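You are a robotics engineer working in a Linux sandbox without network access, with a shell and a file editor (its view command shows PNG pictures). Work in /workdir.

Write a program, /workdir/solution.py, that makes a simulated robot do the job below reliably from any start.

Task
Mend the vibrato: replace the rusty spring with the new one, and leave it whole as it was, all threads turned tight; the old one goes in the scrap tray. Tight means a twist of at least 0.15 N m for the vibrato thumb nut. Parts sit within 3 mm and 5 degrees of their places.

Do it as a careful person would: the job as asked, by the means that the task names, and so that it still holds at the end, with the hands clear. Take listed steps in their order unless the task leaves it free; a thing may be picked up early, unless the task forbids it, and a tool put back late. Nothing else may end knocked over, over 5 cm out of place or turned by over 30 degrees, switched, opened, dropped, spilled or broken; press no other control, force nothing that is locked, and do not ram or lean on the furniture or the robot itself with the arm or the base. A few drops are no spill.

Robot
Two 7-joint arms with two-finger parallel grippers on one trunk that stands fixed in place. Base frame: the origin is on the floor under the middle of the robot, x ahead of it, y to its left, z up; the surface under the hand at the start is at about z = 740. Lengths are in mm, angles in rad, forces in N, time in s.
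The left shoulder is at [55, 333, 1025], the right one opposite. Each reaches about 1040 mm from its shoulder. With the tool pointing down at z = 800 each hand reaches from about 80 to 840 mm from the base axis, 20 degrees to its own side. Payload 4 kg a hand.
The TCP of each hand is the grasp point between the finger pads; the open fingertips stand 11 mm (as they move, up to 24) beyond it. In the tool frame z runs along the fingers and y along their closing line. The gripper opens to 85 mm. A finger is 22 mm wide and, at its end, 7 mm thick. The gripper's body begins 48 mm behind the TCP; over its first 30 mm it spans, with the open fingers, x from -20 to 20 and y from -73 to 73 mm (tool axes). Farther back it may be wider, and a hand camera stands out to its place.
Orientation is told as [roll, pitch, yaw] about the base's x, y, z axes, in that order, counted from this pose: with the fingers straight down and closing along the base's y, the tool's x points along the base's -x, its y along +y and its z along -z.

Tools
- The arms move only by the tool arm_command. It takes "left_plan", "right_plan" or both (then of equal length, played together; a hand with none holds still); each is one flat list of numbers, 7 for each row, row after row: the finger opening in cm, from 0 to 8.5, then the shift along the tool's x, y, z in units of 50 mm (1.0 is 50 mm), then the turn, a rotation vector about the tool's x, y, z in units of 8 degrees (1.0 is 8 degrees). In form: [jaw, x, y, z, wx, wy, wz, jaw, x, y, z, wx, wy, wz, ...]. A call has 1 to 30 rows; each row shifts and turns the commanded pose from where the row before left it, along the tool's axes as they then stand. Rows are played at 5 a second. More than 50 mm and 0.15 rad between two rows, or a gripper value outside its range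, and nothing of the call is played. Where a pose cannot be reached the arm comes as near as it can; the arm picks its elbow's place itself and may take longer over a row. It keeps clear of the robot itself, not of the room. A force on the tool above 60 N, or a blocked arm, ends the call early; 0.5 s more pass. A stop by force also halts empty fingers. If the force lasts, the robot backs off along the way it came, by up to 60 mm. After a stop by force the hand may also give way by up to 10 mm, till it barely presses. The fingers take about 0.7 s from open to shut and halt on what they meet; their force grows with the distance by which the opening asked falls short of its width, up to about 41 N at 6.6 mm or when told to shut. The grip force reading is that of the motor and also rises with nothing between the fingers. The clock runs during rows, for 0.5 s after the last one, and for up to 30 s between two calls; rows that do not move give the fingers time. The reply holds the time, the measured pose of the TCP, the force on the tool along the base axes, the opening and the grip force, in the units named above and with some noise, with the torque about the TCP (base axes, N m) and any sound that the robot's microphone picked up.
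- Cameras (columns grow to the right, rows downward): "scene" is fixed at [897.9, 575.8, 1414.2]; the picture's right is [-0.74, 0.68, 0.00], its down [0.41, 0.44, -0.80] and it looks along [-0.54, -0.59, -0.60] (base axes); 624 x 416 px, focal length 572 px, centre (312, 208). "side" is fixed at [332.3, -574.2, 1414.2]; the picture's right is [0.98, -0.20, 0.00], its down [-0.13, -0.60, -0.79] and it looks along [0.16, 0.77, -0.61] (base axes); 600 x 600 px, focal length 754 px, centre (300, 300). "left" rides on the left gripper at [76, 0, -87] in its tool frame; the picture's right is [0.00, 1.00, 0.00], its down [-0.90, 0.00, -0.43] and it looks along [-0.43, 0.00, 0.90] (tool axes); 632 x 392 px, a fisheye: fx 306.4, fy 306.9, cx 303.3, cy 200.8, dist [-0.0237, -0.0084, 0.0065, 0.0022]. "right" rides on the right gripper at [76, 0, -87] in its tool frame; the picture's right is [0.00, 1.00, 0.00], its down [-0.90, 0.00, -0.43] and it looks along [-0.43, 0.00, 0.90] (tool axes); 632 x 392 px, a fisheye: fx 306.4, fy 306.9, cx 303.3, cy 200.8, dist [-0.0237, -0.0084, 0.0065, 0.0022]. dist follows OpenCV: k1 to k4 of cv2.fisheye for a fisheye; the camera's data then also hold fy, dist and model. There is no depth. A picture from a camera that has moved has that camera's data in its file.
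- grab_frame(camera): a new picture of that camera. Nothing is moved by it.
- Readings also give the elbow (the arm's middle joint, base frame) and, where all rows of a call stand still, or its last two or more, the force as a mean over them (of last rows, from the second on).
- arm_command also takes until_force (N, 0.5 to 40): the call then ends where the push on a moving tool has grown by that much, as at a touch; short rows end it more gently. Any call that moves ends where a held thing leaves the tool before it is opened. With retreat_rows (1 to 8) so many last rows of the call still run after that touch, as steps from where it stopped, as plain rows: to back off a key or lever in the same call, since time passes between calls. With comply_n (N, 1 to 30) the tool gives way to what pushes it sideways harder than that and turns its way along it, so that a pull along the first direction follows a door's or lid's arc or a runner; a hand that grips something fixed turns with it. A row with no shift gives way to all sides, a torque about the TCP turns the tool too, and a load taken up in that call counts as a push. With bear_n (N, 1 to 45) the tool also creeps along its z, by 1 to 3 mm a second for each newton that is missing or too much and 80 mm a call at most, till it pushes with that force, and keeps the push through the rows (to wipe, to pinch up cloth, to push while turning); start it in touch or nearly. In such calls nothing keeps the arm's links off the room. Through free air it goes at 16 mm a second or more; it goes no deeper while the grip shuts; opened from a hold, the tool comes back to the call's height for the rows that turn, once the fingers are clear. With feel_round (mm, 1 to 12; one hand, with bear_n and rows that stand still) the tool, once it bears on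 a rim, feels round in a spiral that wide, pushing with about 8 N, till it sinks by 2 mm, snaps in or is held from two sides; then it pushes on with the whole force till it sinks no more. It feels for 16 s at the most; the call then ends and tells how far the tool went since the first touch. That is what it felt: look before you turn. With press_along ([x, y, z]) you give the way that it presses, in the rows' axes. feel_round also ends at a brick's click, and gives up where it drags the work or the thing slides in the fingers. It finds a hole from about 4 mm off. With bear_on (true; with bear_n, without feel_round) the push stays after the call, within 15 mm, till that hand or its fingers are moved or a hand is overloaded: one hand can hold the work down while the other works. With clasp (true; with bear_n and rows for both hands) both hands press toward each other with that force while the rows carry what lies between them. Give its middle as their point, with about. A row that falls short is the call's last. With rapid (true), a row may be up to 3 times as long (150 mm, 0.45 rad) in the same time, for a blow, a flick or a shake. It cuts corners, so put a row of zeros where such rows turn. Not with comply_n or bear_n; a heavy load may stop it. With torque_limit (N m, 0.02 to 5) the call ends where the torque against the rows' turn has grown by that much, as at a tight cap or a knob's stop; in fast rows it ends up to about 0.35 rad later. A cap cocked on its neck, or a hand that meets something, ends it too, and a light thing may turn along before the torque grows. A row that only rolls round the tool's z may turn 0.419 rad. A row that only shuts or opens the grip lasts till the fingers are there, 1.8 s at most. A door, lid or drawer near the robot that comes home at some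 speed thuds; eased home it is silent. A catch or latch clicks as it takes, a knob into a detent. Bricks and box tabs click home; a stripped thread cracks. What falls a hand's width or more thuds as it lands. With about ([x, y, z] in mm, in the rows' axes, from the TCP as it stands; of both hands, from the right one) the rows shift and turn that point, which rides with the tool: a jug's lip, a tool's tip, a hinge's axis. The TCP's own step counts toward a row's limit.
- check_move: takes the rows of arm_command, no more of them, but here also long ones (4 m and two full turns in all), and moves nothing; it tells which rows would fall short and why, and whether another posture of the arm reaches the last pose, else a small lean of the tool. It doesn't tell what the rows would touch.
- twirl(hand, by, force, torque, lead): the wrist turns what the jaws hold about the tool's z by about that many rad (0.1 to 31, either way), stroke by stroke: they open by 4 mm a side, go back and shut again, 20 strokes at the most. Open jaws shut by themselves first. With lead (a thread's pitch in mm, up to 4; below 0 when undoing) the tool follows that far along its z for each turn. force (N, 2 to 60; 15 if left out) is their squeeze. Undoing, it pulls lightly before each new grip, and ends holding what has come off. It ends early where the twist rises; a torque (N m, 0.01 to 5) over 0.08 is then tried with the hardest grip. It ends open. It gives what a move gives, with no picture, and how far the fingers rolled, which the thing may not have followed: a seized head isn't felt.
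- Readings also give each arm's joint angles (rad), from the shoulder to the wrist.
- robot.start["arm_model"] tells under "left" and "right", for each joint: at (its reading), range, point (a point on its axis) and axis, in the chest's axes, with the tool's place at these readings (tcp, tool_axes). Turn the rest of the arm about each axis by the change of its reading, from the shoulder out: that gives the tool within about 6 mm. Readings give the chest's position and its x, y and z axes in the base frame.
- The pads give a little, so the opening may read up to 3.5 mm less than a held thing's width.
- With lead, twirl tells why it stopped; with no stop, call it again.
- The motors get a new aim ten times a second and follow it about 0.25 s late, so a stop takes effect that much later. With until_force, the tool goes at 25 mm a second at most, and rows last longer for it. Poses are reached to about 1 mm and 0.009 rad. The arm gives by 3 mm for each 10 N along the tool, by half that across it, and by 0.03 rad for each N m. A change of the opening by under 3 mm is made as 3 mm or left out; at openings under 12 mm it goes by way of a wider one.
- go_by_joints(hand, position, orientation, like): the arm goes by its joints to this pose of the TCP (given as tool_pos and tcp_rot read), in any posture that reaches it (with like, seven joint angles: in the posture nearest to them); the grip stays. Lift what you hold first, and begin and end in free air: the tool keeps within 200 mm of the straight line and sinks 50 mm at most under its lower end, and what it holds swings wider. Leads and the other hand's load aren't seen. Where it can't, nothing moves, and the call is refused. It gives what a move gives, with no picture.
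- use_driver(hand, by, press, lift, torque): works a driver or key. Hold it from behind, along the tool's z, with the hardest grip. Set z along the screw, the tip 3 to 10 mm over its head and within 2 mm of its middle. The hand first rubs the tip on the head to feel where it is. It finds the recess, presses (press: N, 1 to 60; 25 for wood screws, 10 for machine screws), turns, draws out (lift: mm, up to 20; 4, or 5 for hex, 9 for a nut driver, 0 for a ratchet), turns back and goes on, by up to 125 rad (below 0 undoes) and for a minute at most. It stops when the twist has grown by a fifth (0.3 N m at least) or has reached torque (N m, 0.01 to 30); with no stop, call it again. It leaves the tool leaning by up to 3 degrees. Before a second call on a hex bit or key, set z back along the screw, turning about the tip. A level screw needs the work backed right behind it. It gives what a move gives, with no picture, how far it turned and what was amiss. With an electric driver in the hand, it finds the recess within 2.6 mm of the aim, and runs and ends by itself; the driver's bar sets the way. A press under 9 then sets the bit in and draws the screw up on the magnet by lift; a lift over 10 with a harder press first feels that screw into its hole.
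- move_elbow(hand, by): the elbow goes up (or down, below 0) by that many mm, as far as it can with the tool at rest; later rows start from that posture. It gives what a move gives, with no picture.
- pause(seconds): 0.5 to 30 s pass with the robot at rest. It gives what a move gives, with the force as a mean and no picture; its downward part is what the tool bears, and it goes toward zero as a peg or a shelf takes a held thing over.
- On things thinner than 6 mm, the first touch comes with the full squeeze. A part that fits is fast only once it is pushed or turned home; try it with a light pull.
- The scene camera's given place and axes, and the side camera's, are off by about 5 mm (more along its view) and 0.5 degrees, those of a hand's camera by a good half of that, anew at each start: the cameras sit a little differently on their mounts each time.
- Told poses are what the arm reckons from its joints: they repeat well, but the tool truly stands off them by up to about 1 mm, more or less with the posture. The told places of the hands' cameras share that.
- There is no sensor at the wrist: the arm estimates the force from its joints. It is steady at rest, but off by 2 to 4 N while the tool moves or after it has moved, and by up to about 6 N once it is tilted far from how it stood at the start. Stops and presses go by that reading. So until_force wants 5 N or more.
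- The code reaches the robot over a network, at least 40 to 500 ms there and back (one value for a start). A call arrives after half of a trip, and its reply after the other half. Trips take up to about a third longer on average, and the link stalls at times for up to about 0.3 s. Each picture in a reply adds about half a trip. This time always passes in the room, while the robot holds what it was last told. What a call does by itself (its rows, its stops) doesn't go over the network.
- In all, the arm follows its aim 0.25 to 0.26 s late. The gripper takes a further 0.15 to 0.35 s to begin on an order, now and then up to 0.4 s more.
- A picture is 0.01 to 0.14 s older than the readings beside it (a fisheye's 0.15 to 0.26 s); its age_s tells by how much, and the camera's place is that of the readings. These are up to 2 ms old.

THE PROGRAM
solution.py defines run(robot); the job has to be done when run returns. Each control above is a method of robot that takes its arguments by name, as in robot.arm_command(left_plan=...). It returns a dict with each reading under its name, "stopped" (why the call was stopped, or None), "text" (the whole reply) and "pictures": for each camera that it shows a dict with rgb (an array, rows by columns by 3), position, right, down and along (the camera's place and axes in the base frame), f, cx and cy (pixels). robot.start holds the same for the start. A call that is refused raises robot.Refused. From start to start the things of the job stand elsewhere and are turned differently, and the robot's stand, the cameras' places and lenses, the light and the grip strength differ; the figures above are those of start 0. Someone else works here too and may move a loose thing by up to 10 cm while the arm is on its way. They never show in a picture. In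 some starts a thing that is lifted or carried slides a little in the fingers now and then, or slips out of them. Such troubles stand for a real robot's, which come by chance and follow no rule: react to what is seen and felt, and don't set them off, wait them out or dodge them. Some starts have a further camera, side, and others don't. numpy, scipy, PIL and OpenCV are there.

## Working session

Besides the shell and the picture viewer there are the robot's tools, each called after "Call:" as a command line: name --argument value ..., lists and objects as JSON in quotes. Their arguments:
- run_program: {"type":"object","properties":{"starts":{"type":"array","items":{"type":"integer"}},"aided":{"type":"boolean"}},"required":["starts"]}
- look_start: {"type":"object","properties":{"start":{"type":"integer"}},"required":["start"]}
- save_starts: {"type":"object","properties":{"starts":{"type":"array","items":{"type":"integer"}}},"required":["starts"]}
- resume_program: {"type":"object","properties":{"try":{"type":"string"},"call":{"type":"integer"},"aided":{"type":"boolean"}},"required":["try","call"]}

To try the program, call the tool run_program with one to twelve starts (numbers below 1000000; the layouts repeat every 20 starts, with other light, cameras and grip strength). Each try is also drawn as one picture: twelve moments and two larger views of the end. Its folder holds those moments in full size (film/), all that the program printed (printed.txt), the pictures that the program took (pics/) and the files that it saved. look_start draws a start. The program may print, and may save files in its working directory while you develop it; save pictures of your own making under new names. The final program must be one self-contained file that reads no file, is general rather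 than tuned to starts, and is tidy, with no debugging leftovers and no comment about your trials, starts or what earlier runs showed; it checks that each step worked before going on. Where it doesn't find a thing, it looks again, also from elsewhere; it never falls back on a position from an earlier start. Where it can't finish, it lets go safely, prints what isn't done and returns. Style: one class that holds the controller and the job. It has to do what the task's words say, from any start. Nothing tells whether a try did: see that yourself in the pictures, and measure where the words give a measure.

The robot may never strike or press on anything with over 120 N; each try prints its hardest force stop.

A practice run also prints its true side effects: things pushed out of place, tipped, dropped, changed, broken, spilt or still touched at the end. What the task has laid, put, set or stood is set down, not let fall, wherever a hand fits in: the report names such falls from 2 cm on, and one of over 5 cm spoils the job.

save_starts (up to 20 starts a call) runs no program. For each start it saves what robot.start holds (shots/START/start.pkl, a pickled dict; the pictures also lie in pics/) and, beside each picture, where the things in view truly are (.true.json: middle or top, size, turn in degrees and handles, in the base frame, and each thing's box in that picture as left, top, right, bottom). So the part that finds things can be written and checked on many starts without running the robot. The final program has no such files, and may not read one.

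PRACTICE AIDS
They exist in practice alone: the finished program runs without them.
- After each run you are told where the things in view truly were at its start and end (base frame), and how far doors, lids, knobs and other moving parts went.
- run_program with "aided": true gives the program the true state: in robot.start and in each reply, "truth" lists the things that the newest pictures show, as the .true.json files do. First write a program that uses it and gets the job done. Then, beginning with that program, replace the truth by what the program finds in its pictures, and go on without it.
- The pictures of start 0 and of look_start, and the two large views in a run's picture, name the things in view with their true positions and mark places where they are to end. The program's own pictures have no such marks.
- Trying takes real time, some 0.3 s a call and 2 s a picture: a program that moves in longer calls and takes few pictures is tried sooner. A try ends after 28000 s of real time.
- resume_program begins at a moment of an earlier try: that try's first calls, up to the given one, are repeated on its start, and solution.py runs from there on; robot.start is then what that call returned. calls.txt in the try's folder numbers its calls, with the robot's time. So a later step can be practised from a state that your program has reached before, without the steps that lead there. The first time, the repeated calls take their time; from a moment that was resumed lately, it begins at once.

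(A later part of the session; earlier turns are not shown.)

Call:
resume_program --try "017_start64" --call 211 --aided true

```text
start 64: the program ran to its end; ended at 494 s after 77 calls; force stops 0; side effects: vibrato spring is still touched; picture: runs/019_start64/film.png
truly, at the start (base frame, mm): spring middle [532.0, -49.0, 766.0], turned -172.0 degrees; spring cap middle [420.0, 105.0, 818.0], turned -90.0 degrees; vibrato handle middle [420.0, 153.0, 824.0], turned -90.0 degrees; vibrato thumb nut middle [420.0, 105.0, 833.0], turned -90.0 degrees; rusty spring middle [420.0, 105.0, 802.0], turned -90.0 degrees; scrap tray top [485.0, -150.0, 757.0], turned -175.0 degrees; red scrap dish middle [485.0, -150.0, 766.0], turned -175.0 degrees; spring vibrato middle [446.0, 110.0, 793.0], turned -90.0 degrees; vibrato work board middle [426.0, 135.0, 750.0], turned -90.0 degrees; vibrato leaflet middle [727.0, 82.0, 873.0], turned -99.0 degrees
truly, at the end (base frame, mm): spring middle [420.0, 104.0, 811.0], turned 107.0 degrees; spring cap middle [381.0, -112.0, 756.0], turned -112.0 degrees; vibrato handle middle [384.0, -56.0, 756.0], turned 0.0 degrees; vibrato thumb nut middle [324.0, -1.0, 759.0], turned -112.0 degrees; rusty spring middle [488.0, -150.0, 770.0], turned -74.0 degrees; scrap tray top [485.0, -150.0, 757.0], turned -175.0 degrees; spring vibrato middle [448.0, 110.0, 793.0], turned -90.0 degrees; vibrato work board middle [426.0, 135.0, 750.0], turned -90.0 degrees; red scrap dish middle [485.0, -150.0, 766.0], turned -175.0 degrees; vibrato leaflet middle [727.0, 82.0, 873.0], turned -99.0 degrees; flannel middle [715.0, 433.0, 760.0], its own corners [[710.0, 536.0, 741.0], [649.0, 426.0, 742.0], [720.0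, 309.0, 754.0], [785.0, 530.0, 741.0]], 30% lying open
1.5 level 825.1 [ 0.   0.   0.1 -1.6] [-1.7, 0.1, -0.5] end [-1.1 -1.5  0.1] [448.0, 110.0, 793.0] [422.0, 104.0, 802.0] 0
1.5 level 825.0 [ 0.  -1.1] [-0.1, -1.4, 1.5] end [-1.1 -0.3  0. ] [448.0, 110.0, 793.0] [422.0, 106.0, 802.0] 0
1.5 level 824.9 [ 0.2  0.3 -1.6] [1.5, 0.7, -0.5] end [-2.3 -1.3  0.1] [448.0, 110.0, 793.0] [421.0, 105.0, 802.0] 0
2.2 level 825.1 [ 0.  -0.1  0.  -3. ] [-1.6, -1.4, -0.5] end [-0.8 -0.8  0.1] [448.0, 110.0, 793.0] [423.0, 105.0, 802.0] 0
2.2 level 825.1 [-2.4] [2.5, -0.2, 0.5] end [-2.3 -0.9  0.1] [448.0, 110.0, 793.0] [421.0, 105.0, 802.0] 0
2.2 level 825.0 [ 0.1  0.2  0.   0.2  0.  -0.2 -2.3] [1.3, 3.4, -0.8] end [-2.  -1.6  0. ] [448.0, 110.0, 793.0] [421.0, 104.0, 802.0] 0
1.5 level 825.0 [ 0.   0.   0.   0.1 -2. ] [-2.0, -4.9, 1.4] end [-0.8 -0.2 -0.1] [448.0, 110.0, 793.0] [422.0, 105.0, 802.0] 0
1.5 level 825.0 [-0.2 -0.1 -1.7] [2.9, -0.7, 0.1] end [-2.5 -1.6 -0.2] [448.0, 110.0, 793.0] [421.0, 104.0, 802.0] 0
```

```bash
cd /workdir/dev && wc -l sol.py && sed -n 1,420p sol.py
```

```text
1313 sol.py
"""Mend the vibrato: swap its rusty spring for the new one and tighten it again.

The right hand does the work and its camera does the seeing. The left hand is
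a rest under the tail of the handle, which tips over once the nut is loose.

A pose is [x, y, z, yaw, pitch, roll] in the base frame (mm, rad). A hand's own
z points from the fingers to the wrist, its camera sits on its -x side. The
vibrato's own frame lies on the mat under the stud, with x toward the tail.
"""
from itertools import product
from types import SimpleNamespace

import cv2
import numpy as np
from scipy.spatial.transform import Rotation

X, Y, Z, YAW, PITCH, ROLL = range(6)
QUARTER = np.pi / 2


# ---------------------------------------------------------------- geometry

def wrap(angle, period=2 * np.pi):
    return (angle + period / 2) % period - period / 2


def ramp(value, zero, one):
    return np.clip((value - zero) / (one - zero), 0, 1)


def make_pose(position, yaw=0.0, pitch=0.0):
    return np.array([*position, yaw, pitch, 0.0], float)


def axes(pose):
    (cy, cp, cr), (sy, sp, sr) = np.cos(pose[3:]), np.sin(pose[3:])
    return np.array([[cy * cp, cy * sp * sr - sy * cr, cy * sp * cr + sy * sr],
                     [sy * cp, sy * sp * sr + cy * cr, sy * sp * cr - cy * sr],
                     [-sp, cp * sr, cp * cr]])


def to_base(pose, points):
    return np.asarray(points, float) @ axes(pose).T + pose[:3]


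def to_own(pose, points):
    return (np.asarray(points, float) - pose[:3]) @ axes(pose)


def shifted(pose, x=0.0, y=0.0, z=0.0, yaw=0.0, pitch=0.0, roll=0.0):
    """The pose moved along its own axes and turned further."""
    return np.r_[to_base(pose, (x, y, z)), pose[3:] + (yaw, pitch, roll)]


def raised(pose, by):
    return pose + (0, 0, by, 0, 0, 0)


def apart(a, b):
    return float(np.hypot(a[X] - b[X], a[Y] - b[Y]))


def slab(x, y, half_x, half_y, corner, heights):
    """Points round a rectangle with rounded corners, at each of the heights."""
    turn = (np.arange(32) + 0.5) * np.pi / 16
    ring = np.c_[np.cos(turn), np.sin(turn)]
    ring = np.sign(ring) * (half_x - corner, half_y - corner) + ring * corner + (x, y)
    return np.vstack([np.c_[ring, np.full(32, z)] for z in heights])


def cylinder(radius, height, x=0.0, y=0.0):
    return slab(x, y, radius, radius, radius, (-height / 2, height / 2))


def arcs(z, *parts):
    """A flat ring of points through arcs, each given as x, y, radius, first and last angle in degrees."""
    return np.array([(x + radius * np.cos(turn), y + radius * np.sin(turn), z)
                     for x, y, radius, *ends in parts for turn in np.radians(np.linspace(*ends, 12))])


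def outline(points, pose, eye):
    """Points along the outline of a flat ring or a convex body as the eye sees it; those just behind; just ahead."""
    if np.ptp(points[:, Z]) > 0:
        world = to_base(pose, points)
        flat = (world[:, :2] - eye[:2]) / np.maximum(eye[Z] - world[:, 2:], 1.0)
        points = points[cv2.convexHull((1000 * flat).astype(np.float32), returnPoints=False)[:, 0]]
    ring = np.vstack([points, points[0]])
    run = np.r_[0, np.cumsum(np.linalg.norm(np.diff(ring, axis=0), axis=1))]
    at = np.linspace(0, run[-1], max(48, int(run[-1] / 4)), endpoint=False)
    return [np.column_stack([np.interp(at + lead, run, c, period=run[-1]) for c in ring.T]) for lead in (0, -0.7, 0.7)]


def edge_offsets(image, pixels, normals, reach):
    """Where the image falls most steeply along each normal; whether it does at all; whether the place is in sight."""
    steps = np.arange(-reach - 1.5, reach + 1.6, 0.5)
    grid = (pixels[:, None] + normals[:, None] * steps[:, None]).astype(np.float32)
    profile = cv2.remap(image, grid[..., 0], grid[..., 1], cv2.INTER_LINEAR, borderValue=np.nan)
    slope = np.nan_to_num(profile[:, :-4] - profile[:, 4:], nan=-1.0)
    best = (slope * (1 - 0.5 * (steps[2:-2] / (reach + 1)) ** 2))[:, 1:-1].argmax(axis=1) + 1
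    before, peak, after = (slope[np.arange(len(best)), best + i] for i in (-1, 0, 1))
    between = np.clip(0.25 * (before - after) / np.minimum(before - 2 * peak + after, -1e-6), -0.5, 0.5)
    in_sight = np.isfinite(profile[:, np.abs(steps) <= 3]).all(axis=1)
    return steps[best + 2] + between, in_sight & (peak > 12), in_sight


def finger_reach(jaw):
    """How far the fingertips stand beyond the TCP at this opening."""
    return 57.15 * np.sqrt(1 - (0.656 - (85 - jaw) / 114.3) ** 2) - 33.1


def finger_points(jaw, side):
    tip, face = -finger_reach(jaw), jaw / 2
    profile = [(11, face, tip), (11, face + 7, tip), (11, face, tip + 16), (11, face + 13, tip + 16),
               (11, face, tip + 34), (11, face + 14, tip + 34), (14, face + 32, tip + 42),
               (20, min(face + 38, 73), tip + 56), (20, 70, 66), (20, 8, 45)]
    return np.array([(k * half, side * y, z) for half, y, z in profile for k in (-1, 0, 1)])


def hand_points(jaw):
    """Points on the fingers, the camera and the wrist."""
    body = [(-63, 15, 89), (-89, 15, 77), (-100, 15, 102), (66, 20, 77), (38, 30, 62), (-38, 30, 62), (-78, 48, 147)]
    body += [(x, 35, z) for x in (-45, 45) for z in (120, 200, 280, 350)]
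    body = [(x, k * y, z) for x, y, z in body for k in (-1, 0, 1)]
    return np.vstack([finger_points(jaw, -1), finger_points(jaw, 1), body])


# ------------------------------------------------- the things, by their size

TABLE_Z = 740.0
BOARD_HEIGHT = 13.0
STUD_TOP = 81.0
PITCH_OF_THREAD = 1.0
TRAY_FLOOR, TRAY_RIM = 4.0, 26.0

# Convex pieces, each with the picture feature that is high inside it.
SLOTS = [slab(-65, y, 12.9, 4.8, 4.7, (36,)) for y in (-46, -26, -6)]
VIBRATO = [(slab(5, -26, 99.9, 59.9, 1, (4, 28.6)), "warm"), (slab(-12.9, -26, 75.2, 44.2, 13, (36,)), "bright"),
           *[(slot, "dark") for slot in SLOTS]]
NUT_IN_PLACE = [(slab(0, 0, 11, 11, 11, (83, 84)), "cool")]
# Boxes: x, y, half length, half width, top. Parts can lie on the first two.
VIBRATO_BOXES = [(5, -26, 100, 60, 30), (-13, -26, 75, 44, 36), (-33, -34, 10, 32, 55), (50, -28, 10, 38, 55),
                 (-34, 1, 8, 8, 76), (0, 0, 4, 4, STUD_TOP)]
REST_BOXES = [(165, 0, 40, 36, 100), (330, 0, 150, 75, 260)]
TRAY_WALLS = [(k * 52, 0, 3, 43, TRAY_RIM) for k in (-1, 1)] + [(0, k * 40, 55, 3, TRAY_RIM) for k in (-1, 1)]

NUT, HANDLE, CAP, OLD, NEW, TRAY = "thumb nut", "handle", "spring cap", "rusty spring", "new spring", "scrap tray"
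# width: between the fingers; level: of its underside when on the stud; grip: where it is held, along its own x.
THINGS = {
    NUT: SimpleNamespace(pieces=[cylinder(11, 11)], colour="grey", width=21.5, height=12, level=74, grip=0),
    CAP: SimpleNamespace(pieces=[cylinder(14, 5.5)], colour="grey", width=28, height=6, level=62, grip=0),
    OLD: SimpleNamespace(pieces=[cylinder(12, 26)], colour="rust", width=24, height=26, level=36, grip=0),
    NEW: SimpleNamespace(pieces=[cylinder(12, 26)], colour="grey", width=24, height=26, level=36, grip=0),
    HANDLE: SimpleNamespace(pieces=[slab(-21, 1, 20.5, 9, 7, (-3, 3)), cylinder(12, 6), slab(73, 0, 64, 8, 7, (-3, 3))],
                            colour="brass", width=15, height=6, level=68, grip=35),
    TRAY: SimpleNamespace(pieces=[slab(0, 0, 55, 42.5, 7, (-13, 13))], colour="red", height=26, grip=0),
}
# Where parts are best laid aside, in the vibrato's frame.
BERTHS = {HANDLE: (70, 98), NUT: (-58, 85), CAP: (-125, 20)}
HANDLE_FACE = arcs(3, (128, 0, 9, -114, 114), (0, 0, 12, 36, 127), (-34, 2, 7.5, 92, 268), (0, 0, 12, 228, 324))

# ------------------------------------------------------------------ the robot

TOOL_AXES = np.diag([-1.0, 1.0, -1.0])
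WRIST = (0, 0, 310)
NEAREST, REACH = 190.0, 722.0
# Where each hand waits: position, yaw and the arm's joint angles.
STANDBY = {"left": ([400, 430, 1100], QUARTER, [-1.2, 0.7, -1.6, 1.6, 0.6, 1.6, 1.2]),
           "right": ([400, -200, 1100], 0.0, [-0.1, 0.25, -0.6, 1.5, 0.15, 1.5, 2.6])}
REST_PITCH = np.radians(65)
MAX_TILT = np.radians(45)
SAG = np.radians(14)
STROKE = 3 * QUARTER
TOUCH = 6.0
TWIST = 0.25

CELL = 2.0
GRID = np.stack(np.meshgrid(np.arange(100, 900, CELL), np.arange(-600, 600, CELL)), axis=-1)


class VibratoMender:
    """InterruptedError means that a step has to be taken again, RuntimeError that the job cannot go on."""

    def __init__(self, robot):
        self.robot = robot
        self.reading = dict(robot.start)
        self.aim = {hand: self.measured(hand) for hand in ("left", "right")}
        self.jaw = {hand: min(self.reading[hand + "_grip_width"], 85.0) for hand in self.aim}
        self.shoulder = np.add(self.reading["chest position"], robot.start["arm_model"]["right"]["point"][1])
        self.mount = np.zeros(6)        # how the right camera truly sits: shift and turn in its own axes
        self.site = None                # the vibrato's pose
        self.board = None               # the work board as a box
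        self.rest = None                # the vibrato's pose that the left hand has been set for
        self.stack = [OLD, CAP, HANDLE, NUT]
        self.loose = {}                 # where things lie, or have a place kept for them
        self.held = None
        self.failures = []              # where the part that is sought was not found after all
        self.nut_axis = None            # which way the top of a lying nut points, if known
        self.nut_rise = 0.0             # how far the nut has been turned up its thread
        self.bare_mat = np.zeros(GRID.shape[:2], bool)
        self.low_ground = np.zeros(GRID.shape[:2], bool)
        self.wall_distance = np.full(GRID.shape[:2], 1000.0)

    # ------------------------------------------------------------- moving

    def measured(self, hand="right"):
        return np.array([*self.reading[hand + "_tool_pos"], *self.reading[hand + "_tcp_rot"][::-1]], float)

    def wrist_angle(self, goal):
        """The right wrist's last joint, with the elbow straight up, after turning straight to the goal's yaw."""
        now, then = (pose[YAW] + np.pi - np.arctan2(*(to_base(pose, WRIST) - self.shoulder)[1::-1])
                     for pose in (self.aim["right"], goal))
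        joint = self.reading["right_joint angles"][6]
        return joint + wrap(now - joint) + then - now

    def unwound(self, goal):
        """The same pose, with the whole turns in its yaw that keep the right wrist within its range."""
        angle = self.wrist_angle(goal)
        return goal + (0, 0, 0, wrap(angle) - angle, 0, 0)

    def stretch(self, pose):
        return np.linalg.norm(to_base(pose, WRIST) - self.shoulder)

    def reachable(self, goal):
        return self.stretch(goal) < REACH and abs(wrap(self.wrist_angle(goal))) < 2.85 - abs(goal[PITCH])

    def rows(self, start, goal, jaw, step):
        way = goal - start
        length = np.linalg.norm(way[:3])
        only_rolls = length < 3 and np.abs([*start[PITCH:], *goal[PITCH:]]).max() < 1e-6
        count = max(1, int(np.ceil(max(length / step, np.linalg.norm(way[3:]) / (0.4 if only_rolls else 0.14)))))
        frames = [axes(start + way * i / count) @ TOOL_AXES for i in range(count + 1)]
        return [[jaw / 10, *(way[:3] @ a / count / 50), *(Rotation.from_matrix(a.T @ b).as_rotvec() / np.radians(8))]
                for a, b in zip(frames, frames[1:])]

    def move(self, goal=None, jaw=None, hand="right", step=45.0, wait=0, loaded=False, via=(), **options):
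        """Go straight to a pose. Tells whether the hand got there without a stop."""
        start = self.aim[hand]
        goal = start if goal is None else np.array(goal, float)
        self.jaw[hand] = self.jaw[hand] if jaw is None else jaw
        path = [start, *via] + [goal] * (1 + wait)
        rows = [row for a, b in zip(path, path[1:]) for row in self.rows(a, b, self.jaw[hand], step)]
        for first in range(0, len(rows), 30):
            plan = [float(value) for row in rows[first:first + 30] for value in row]
            self.reading.update(self.robot.arm_command(**{hand + "_plan": plan}, **options))
            stopped, short = self.reading["stopped"], "out of reach" in self.reading["text"]
            if stopped or short:
                break
        here = self.measured(hand)
        here[YAW] = goal[YAW] + wrap(here[YAW] - goal[YAW])
        way, error = goal - start, here - goal
        if stopped and not short and "row's line" in stopped and np.abs(way[3:]).max() < 0.02:
            self.aim[hand] = start + way * ((here - start)[:3] @ way[:3]) / max(way[:3] @ way[:3], 1e-9)
        elif stopped or short:
            self.aim[hand] = here
        elif loaded:
            self.aim[hand] = goal
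        else:
            slack = np.array([0.6, 0.6, 0.6, 0.012, 0.012, 0.012])
            self.aim[hand] = goal + error - np.clip(error, -slack, slack)
        self.check_still_held()
        return not (stopped or short)

    def check_still_held(self):
        """Notice a part that has slipped out. Over the stud it has most likely fallen onto it."""
        if self.held and self.reading["right_grip_width"] < self.held.width - 3.5:
            name, pose = self.held.name, self.held_pose(self.measured())
            self.held = self.nut_axis = None
            if name not in self.stack and apart(pose, self.site) < 5:
                self.stack.append(name)
                self.nut_rise = STUD_TOP - THINGS[NUT].level
            elif name not in self.stack:
                self.loose[name] = pose
            self.reading.update(self.robot.pause(seconds=1.5))
            raise InterruptedError(f"the {name} slipped out of the fingers")

    def lower(self, goal, step=1.5, expected=None):
        """Sink until something is touched, and give the height of the touch, or None if the goal is reached.

        The force reading wanders, so a touch counts only where it was expected or when it is felt twice.
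        """
        last = None
        for _ in range(8):
            if self.move(goal, step=step, until_force=TOUCH, loaded=True):
                return None
            height = self.measured()[Z]
            if (expected is not None and height < expected + 1.2) or (last is not None and last - height < 0.8):
                break
            last, step = height, 1.0
        return height

    def route(self, start, goal, jaw):
        """The turning points of a way that clears everything: straight, or round a corner if that is much lower."""
        body, boxes = self.right_hand_points(jaw), self.obstacles()
        corners = [(goal[X], start[Y]), (start[X], goal[Y]), (min(start[X], goal[X]) - 80, start[Y])]
        routes = []
        for corner in [[]] + [[np.r_[place, start[Z:]]] for place in corners]:
            route = np.array([start, *corner, goal])
            route[:, Z] = 0.0
            path = [pose for a, b in zip(route, route[1:])
                    for pose in np.linspace(a, b, 2 + int(apart(a, b) / 6 + np.abs(b - a)[3:].sum() / 0.06))]
            route[:, Z] = max(self.headroom(to_base(pose, body), boxes) for pose in path)
            route[[0, -1], Z] = np.maximum(route[0, Z], (start[Z], goal[Z]))
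            too_far = max(0.0, max(self.stretch(pose) for pose in route) - REACH - 10)
            routes.append((route[:, Z].sum() / len(route) + 30 * len(corner) + 20 * too_far, route))
            if routes[0][0] < max(start[Z], goal[Z]) + 30:
                break
        return min(routes, key=lambda option: option[0])[1]

    def travel(self, goal, jaw=None):
        """Bring the right hand to a pose: up, across and down."""
        here, goal = self.aim["right"], self.unwound(goal)
        jaw = self.jaw["right"] if jaw is None else jaw
        step = 25.0 if self.held else 45.0
        if apart(here, goal) > 3 or np.abs(goal - here)[3:].max() > 0.05:
            first, *others = self.route(here, goal, max(jaw, self.jaw["right"]))
            if first[Z] > here[Z] + 1:
                self.move_fully(first, step=step)
            for pose in others:
                if np.abs(pose - goal).max() > 1:
                    self.move_fully(pose, jaw, step=step)
        self.move_fully(self.unwound(goal), jaw, step=step, wait=1)

    def move_fully(self, goal, jaw=None, hand="right", **options):
        if not self.move(goal, jaw, hand, **options):
            raise InterruptedError(f"the {hand} hand did not get where it was sent")

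    def stand_by(self, hand, jaw):
        """Bring an arm into a posture that leaves its joints room for the work."""
        position, yaw, posture = STANDBY[hand]
        for shift in ((0, 0, 0), (-50, 0, 60), (40, 0, 80)):
            place = np.add(position, shift).tolist()
            self.move(make_pose(place, self.aim[hand][YAW]), jaw, hand)
            try:
                self.reading.update(self.robot.go_by_joints(hand=hand, position=place, orientation=[0, 0, yaw],
                                                            like=posture))
            except self.robot.Refused:
                continue
            self.aim[hand] = self.measured(hand)
            return

    # ------------------------------------------------------ what stands where

    def on_stud(self, name):
        return raised(self.site, THINGS[name].level + THINGS[name].height / 2)

    def where(self, name):
        return self.on_stud(name) if name in self.stack else self.loose.get(name)

    def held_pose(self, hand):
        return shifted(hand, *self.held.offset, yaw=self.held.yaw, pitch=self.held.pitch)

    def right_hand_points(self, jaw):
        points = hand_points(jaw)
        if self.held:
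            points = np.vstack([points, to_base(self.held_pose(np.zeros(6)), self.body(self.held.name))])
        return points

    @staticmethod
    def body(name):
        points = np.vstack(THINGS[name].pieces)[::2]
        spine = [(x, y, -3) for x in range(-20, 125, 8) for y in (-8, 8)] if name == HANDLE else [(0, 0, 0)]
        return np.vstack([points, spine])

    @staticmethod
    def boxes(pose, sizes):
        """Rows of x, y, yaw, half length, half width and top in the base frame."""
        return [(*to_base(pose, (x, y, 0))[:2], pose[YAW], a, b, pose[Z] + top) for x, y, a, b, top in sizes]

    @staticmethod
    def distances(points, boxes):
        """Level distance from each point to each box, below zero inside it."""
        x, y, yaw, a, b, _ = np.transpose(boxes)
        dx, dy = points[:, :1] - x, points[:, 1:2] - y
        along = np.abs(dx * np.cos(yaw) + dy * np.sin(yaw)) - a
        across = np.abs(dy * np.cos(yaw) - dx * np.sin(yaw)) - b
        return np.hypot(np.maximum(along, 0), np.maximum(across, 0)) + np.minimum(np.maximum(along, across), 0)

    def floors(self, with_things=True):
        floors = [(0, 0, 0, 1e4, 1e4, self.site[Z] - BOARD_HEIGHT), self.board]
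        if with_things:
            floors += self.boxes(self.site, VIBRATO_BOXES[:2])
            if TRAY in self.loose:
                floors += self.boxes(raised(self.loose[TRAY], -TRAY_RIM / 2), [(0, 0, 52, 40, TRAY_FLOOR)])
        return np.array(floors)

    def support(self, position, with_things=True):
        """The height of what a thing with its middle here rests on; so near an edge it can only be on top."""
        floors = self.floors(with_things)
        return floors[self.distances(position[None], floors)[0] < 6, 5].max()

    def obstacles(self, but=None, margin=0.0):
        boxes = [*self.floors(), *self.boxes(self.site, VIBRATO_BOXES[2:])]
        if self.rest is not None:
            boxes += self.boxes(self.rest, REST_BOXES)
        for name in {*self.stack, *self.loose} - {but}:
            pose = self.where(name)
            if name == TRAY:
                boxes += self.boxes(raised(pose, -TRAY_RIM / 2), TRAY_WALLS)
                continue
            level = make_pose(pose[:3], pose[YAW])
            for piece in THINGS[name].pieces:
                points = to_own(level, to_base(pose, piece))
                low, high = points.min(axis=0), points.max(axis=0)
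                half = (high - low)[:2] / 2 + (margin if name in self.loose else 0)
                boxes += self.boxes(level, [(*(low + high)[:2] / 2, *half, high[Z])])
        return np.array(boxes)

    @staticmethod
    def cells(points):
        index = np.round((points[:, :2] - GRID[0, 0]) / CELL).astype(int)
        return tuple(np.clip(index[:, ::-1], 0, np.subtract(GRID.shape[:2], 1)).T)

    def gap(self, points, boxes):
        """Least level distance from the points to whatever stands higher than they do."""
        to_boxes = np.where(points[:, 2:] < boxes[:, 5], self.distances(points, boxes), np.inf)
        height = points[:, Z] - self.site[Z] + BOARD_HEIGHT
        to_leaflet = np.where(height < 275, self.wall_distance[self.cells(points)] + height / 3, np.inf)
        return min(to_boxes.min(), to_leaflet.min())

    def headroom(self, points, boxes):
```

```bash
cd /workdir/dev && cat x1.py; cat harness.py; cat mk.sh
```

```text
def run(robot):
    np.set_printoptions(precision=1, suppress=True, linewidth=200)
    robot.start.setdefault("arm_model", {"right": {"point": [[0, 0, 0]] * 2}})
    m = VibratoMender(robot)
    m.jaw["right"] = 16
    home0 = m.aim["right"].copy(); home0[Z] = 821.0
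    rng = np.random.default_rng(0)
    turn = np.sqrt(np.arange(1, 200) * 2 * 0.7 * 2 * np.pi / 0.7)
    spiral = 0.7 / (2 * np.pi) * turn[:, None] * np.c_[np.cos(turn), np.sin(turn)]
    for trial, press in enumerate((1.5, 1.5, 1.5, 2.2, 2.2, 2.2, 1.5, 1.5)):
        home = home0.copy(); home[:2] += (-0.9, -1.0) + 1.8 * np.array([np.cos(trial * 2.4), np.sin(trial * 2.4)])
        m.move(raised(home, 8), step=4, wait=1)
        level = m.lower(raised(home, -5), expected=home[Z]); zs = []
        if level > home[Z] + 1.8:
            for first in range(0, 72, 6):
                path = [make_pose((*(home[:2] + d), level - press), home[YAW]) for d in spiral[first:first + 6]]
                m.move(path[-1], via=path[:-1], loaded=True)
                zs.append(m.measured()[Z] - level)
                if zs[-1] < -0.8: break
        f = m.reading["right_wrist_force"]
        end = m.lower(make_pose((*m.measured()[:2], home[Z] - 5), home[YAW]), expected=home[Z])
        t = {t["name"]: t for t in robot.grab_frame(camera="right")["truth"]}
        print(press, "level %.1f" % level, np.array(zs), f, "end", m.measured()[:3] - home0[:3], t["spring vibrato"]["centre"], t["spring"]["centre"], t["spring"]["tilt"])
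        m.move(raised(m.aim["right"], 9), step=4)


# ======================= practice harness (logging only) =======================
import sys, pickle, time, traceback
np.set_printoptions(precision=2, suppress=True, linewidth=250)
_TN = {'vibrato thumb nut': 'nut', 'vibrato handle': 'handle', 'spring cap': 'cap', 'rusty spring': 'old', 'spring': 'new', 'red scrap dish': 'tray', 'spring vibrato': 'vib'}
_log = open('log.txt', 'w', buffering=1)
def L(*a): print(*a, file=_log)
def _P(p): return None if p is None else '[%s | %s]' % (' '.join('%.1f' % x for x in p[:3]), ' '.join('%.1f' % x for x in np.degrees(p[3:6])))
_DROPS = 3
_DROP_P = {NUT: .2, CAP: .12, OLD: .1, NEW: .12, HANDLE: .1}
class _Spy:
    def __init__(s, r): s.r = r; s.start = r.start; s.Refused = r.Refused; s.n = 0; s.m = None; s.truth = {}; s.drops = _DROPS; s.rng = np.random.default_rng(int(abs(r.start['right_tool_pos'][1]) * 100))
    def __getattr__(s, name):
        def call(**k):
            f = sys._getframe(1); chain = []
            while f and len(chain) < 3:
                n = f.f_code.co_name
                if n not in ('move', 'move_fully', 'call', 'wrapped', '<lambda>', 'insist', 'bring', 'run', '<module>'): chain.append(n)
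                f = f.f_back
            drop = name == 'arm_command' and s.m.held and 'travel' in chain and s.drops and 'right_plan' in k and s.rng.random() < _DROP_P.get(s.m.held.name, 0)
            if drop:
                s.drops -= 1; plan = np.reshape(k['right_plan'], (-1, 7)).copy(); jaw = plan[-1, 0]
                plan[max(0, s.rng.integers(len(plan)) - 2):, 0] = jaw + 2.2; L('!! INJECTED drop', s.m.held.name, chain)
                s.r.arm_command(right_plan=plan.ravel().tolist()); s.n += 1; k = dict(right_plan=[float(jaw), 0, 0, 0, 0, 0, 0])
            try: o = getattr(s.r, name)(**k)
            except Exception as e: L('REFUSED', name, str(e)[:300]); raise
            s.n += 1
            if name == 'check_move': L(s.n, 'check_move', o['text'][:300].replace('\n', ' / ')); return o
            h = 'left' if 'left_plan' in k or k.get('hand') == 'left' else 'right'
            if name == 'grab_frame':
                tr = [t for t in o.get('truth') or [] if t['name'] in _TN]
                s.truth.update({t['name']: t for t in tr})
                L(s.n, 'LOOK', '<'.join(chain), ' '.join('%s%s y%d t%d' % (_TN[t['name']], [int(x) for x in t['centre']], t['yaw'], t['tilt']) for t in tr))
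                if s.m.held:
                    for t in tr:
                        if _TN[t['name']] == {NUT: 'nut', CAP: 'cap', HANDLE: 'handle', OLD: 'old', NEW: 'new'}[s.m.held.name]:
                            L('   > inhand', _TN[t['name']], to_own(s.m.measured(), t['centre']) - s.m.held.offset - (48 * np.cos(s.m.held.yaw) * (s.m.held.name == HANDLE), 0, 0), 'tilt', t['tilt'])
                m = s.m; pic = dict(o['pictures']['right']); pic['rgb'] = cv2.imencode('.png', pic['rgb'])[1]
                st = {a: b for a, b in m.__dict__.items() if a not in ('robot', 'reading', 'wall_distance', 'bare_mat', 'low_ground')}
                st['held'] = None if m.held is None else dict(vars(m.held))
                st['maps'] = [np.packbits(m.bare_mat), np.packbits(m.low_ground)]
                pickle.dump(dict(pic=pic, truth=o.get('truth'), read={a: b for a, b in {**m.reading, **o}.items() if a not in ('pictures', 'truth', 'arm_model')}, state=st), open('k%03d.pkl' % s.n, 'wb'))
                return o
            L(s.n, 't%.0f' % o['clock'], '<'.join(chain), h[0], name[:3], _P(np.r_[o[h + '_tool_pos'], o[h + '_tcp_rot'][::-1]]), 'F', o[h + '_wrist_force'], 'w', o[h + '_grip_width'], 'q7', o[h + '_joint angles'][6],
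              'STOP ' + o['stopped'][:110] if o.get('stopped') else '', 'SHORT' if 'out of reach' in o['text'] else '', o.get('heard', ''), o.get('fingers rolled', ''), o.get('the right tool went since the first touch', ''))
            if name == 'go_by_joints': L('   joints', o[h + '_joint angles'])
            return o
        return call
def _watch(name, show):
    f = getattr(VibratoMender, name)
    def wrapped(self, *a, **k):
        try: r = f(self, *a, **k)
        except (InterruptedError, RuntimeError) as e:
            if not getattr(e, 'seen', 0): L('!!', type(e).__name__, name, e); e.seen = 1
            raise
        t = show(self, a, r)
        if t: L('   >', name, t)
        return r
    setattr(VibratoMender, name, wrapped)
def _fr(s, a, r):
    return None if sys._getframe(2).f_code.co_name in ('detect', '<listcomp>') else '%s %s -> %s %.2f' % (a[0], _P(a[2]), _P(r[0]), r[1])
_watch('detect', lambda s, a, r: a[0] + ' ' + ' '.join('%s %.2f' % (_P(p), q) for p, q in r))
_watch('fit_resting', _fr)
_watch('fit', lambda s, a, r: None if sys._getframe(2).f_code.co_name == 'fit_resting' else '%s %.2f mount %s' % (_P(r[0]), r[1], _P(s.mount)))
_watch('plan_grasp', lambda s, a, r: '%s cost %.1f jaw %.0f yaw %.2f pitch %.2f' % (_P(r.hand), r.cost, r.jaw, r.yaw, r.pitch))
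_watch('handle_on_vibrato', lambda s, a, r: _P(r) or 'none')
_watch('feel_way_home', lambda s, a, r: '%s %s offset %s' % (s.held.name, r, (s.measured() - a[0])[:3]))
_watch('free_spot', lambda s, a, r: _P(r))
_watch('lower', lambda s, a, r: 'goal %s touch %s' % (_P(a[0]), r))
_watch('close_on', lambda s, a, r: '%s %s' % (r, s.held and s.held.offset))
_watch('insist', lambda s, a, r: 'DONE %s' % [getattr(x, '__name__', x) for x in a])
_watch('bring', lambda s, a, r: None)
for _n in ('tighten', 'prepare', 'find_vibrato'): _watch(_n, lambda s, a, r: None)


def run(robot):
    spy = _Spy(robot); spy.m = m = VibratoMender(spy)
    try: m.run()
    except Exception:
        L(traceback.format_exc()); print('crash')
    L('END', m.reading['clock'], 'cpu', time.process_time())
#!/bin/bash
cat /workdir/dev/sol.py /workdir/dev/harness.py > /workdir/solution.py; python -m py_compile /workdir/solution.py
```

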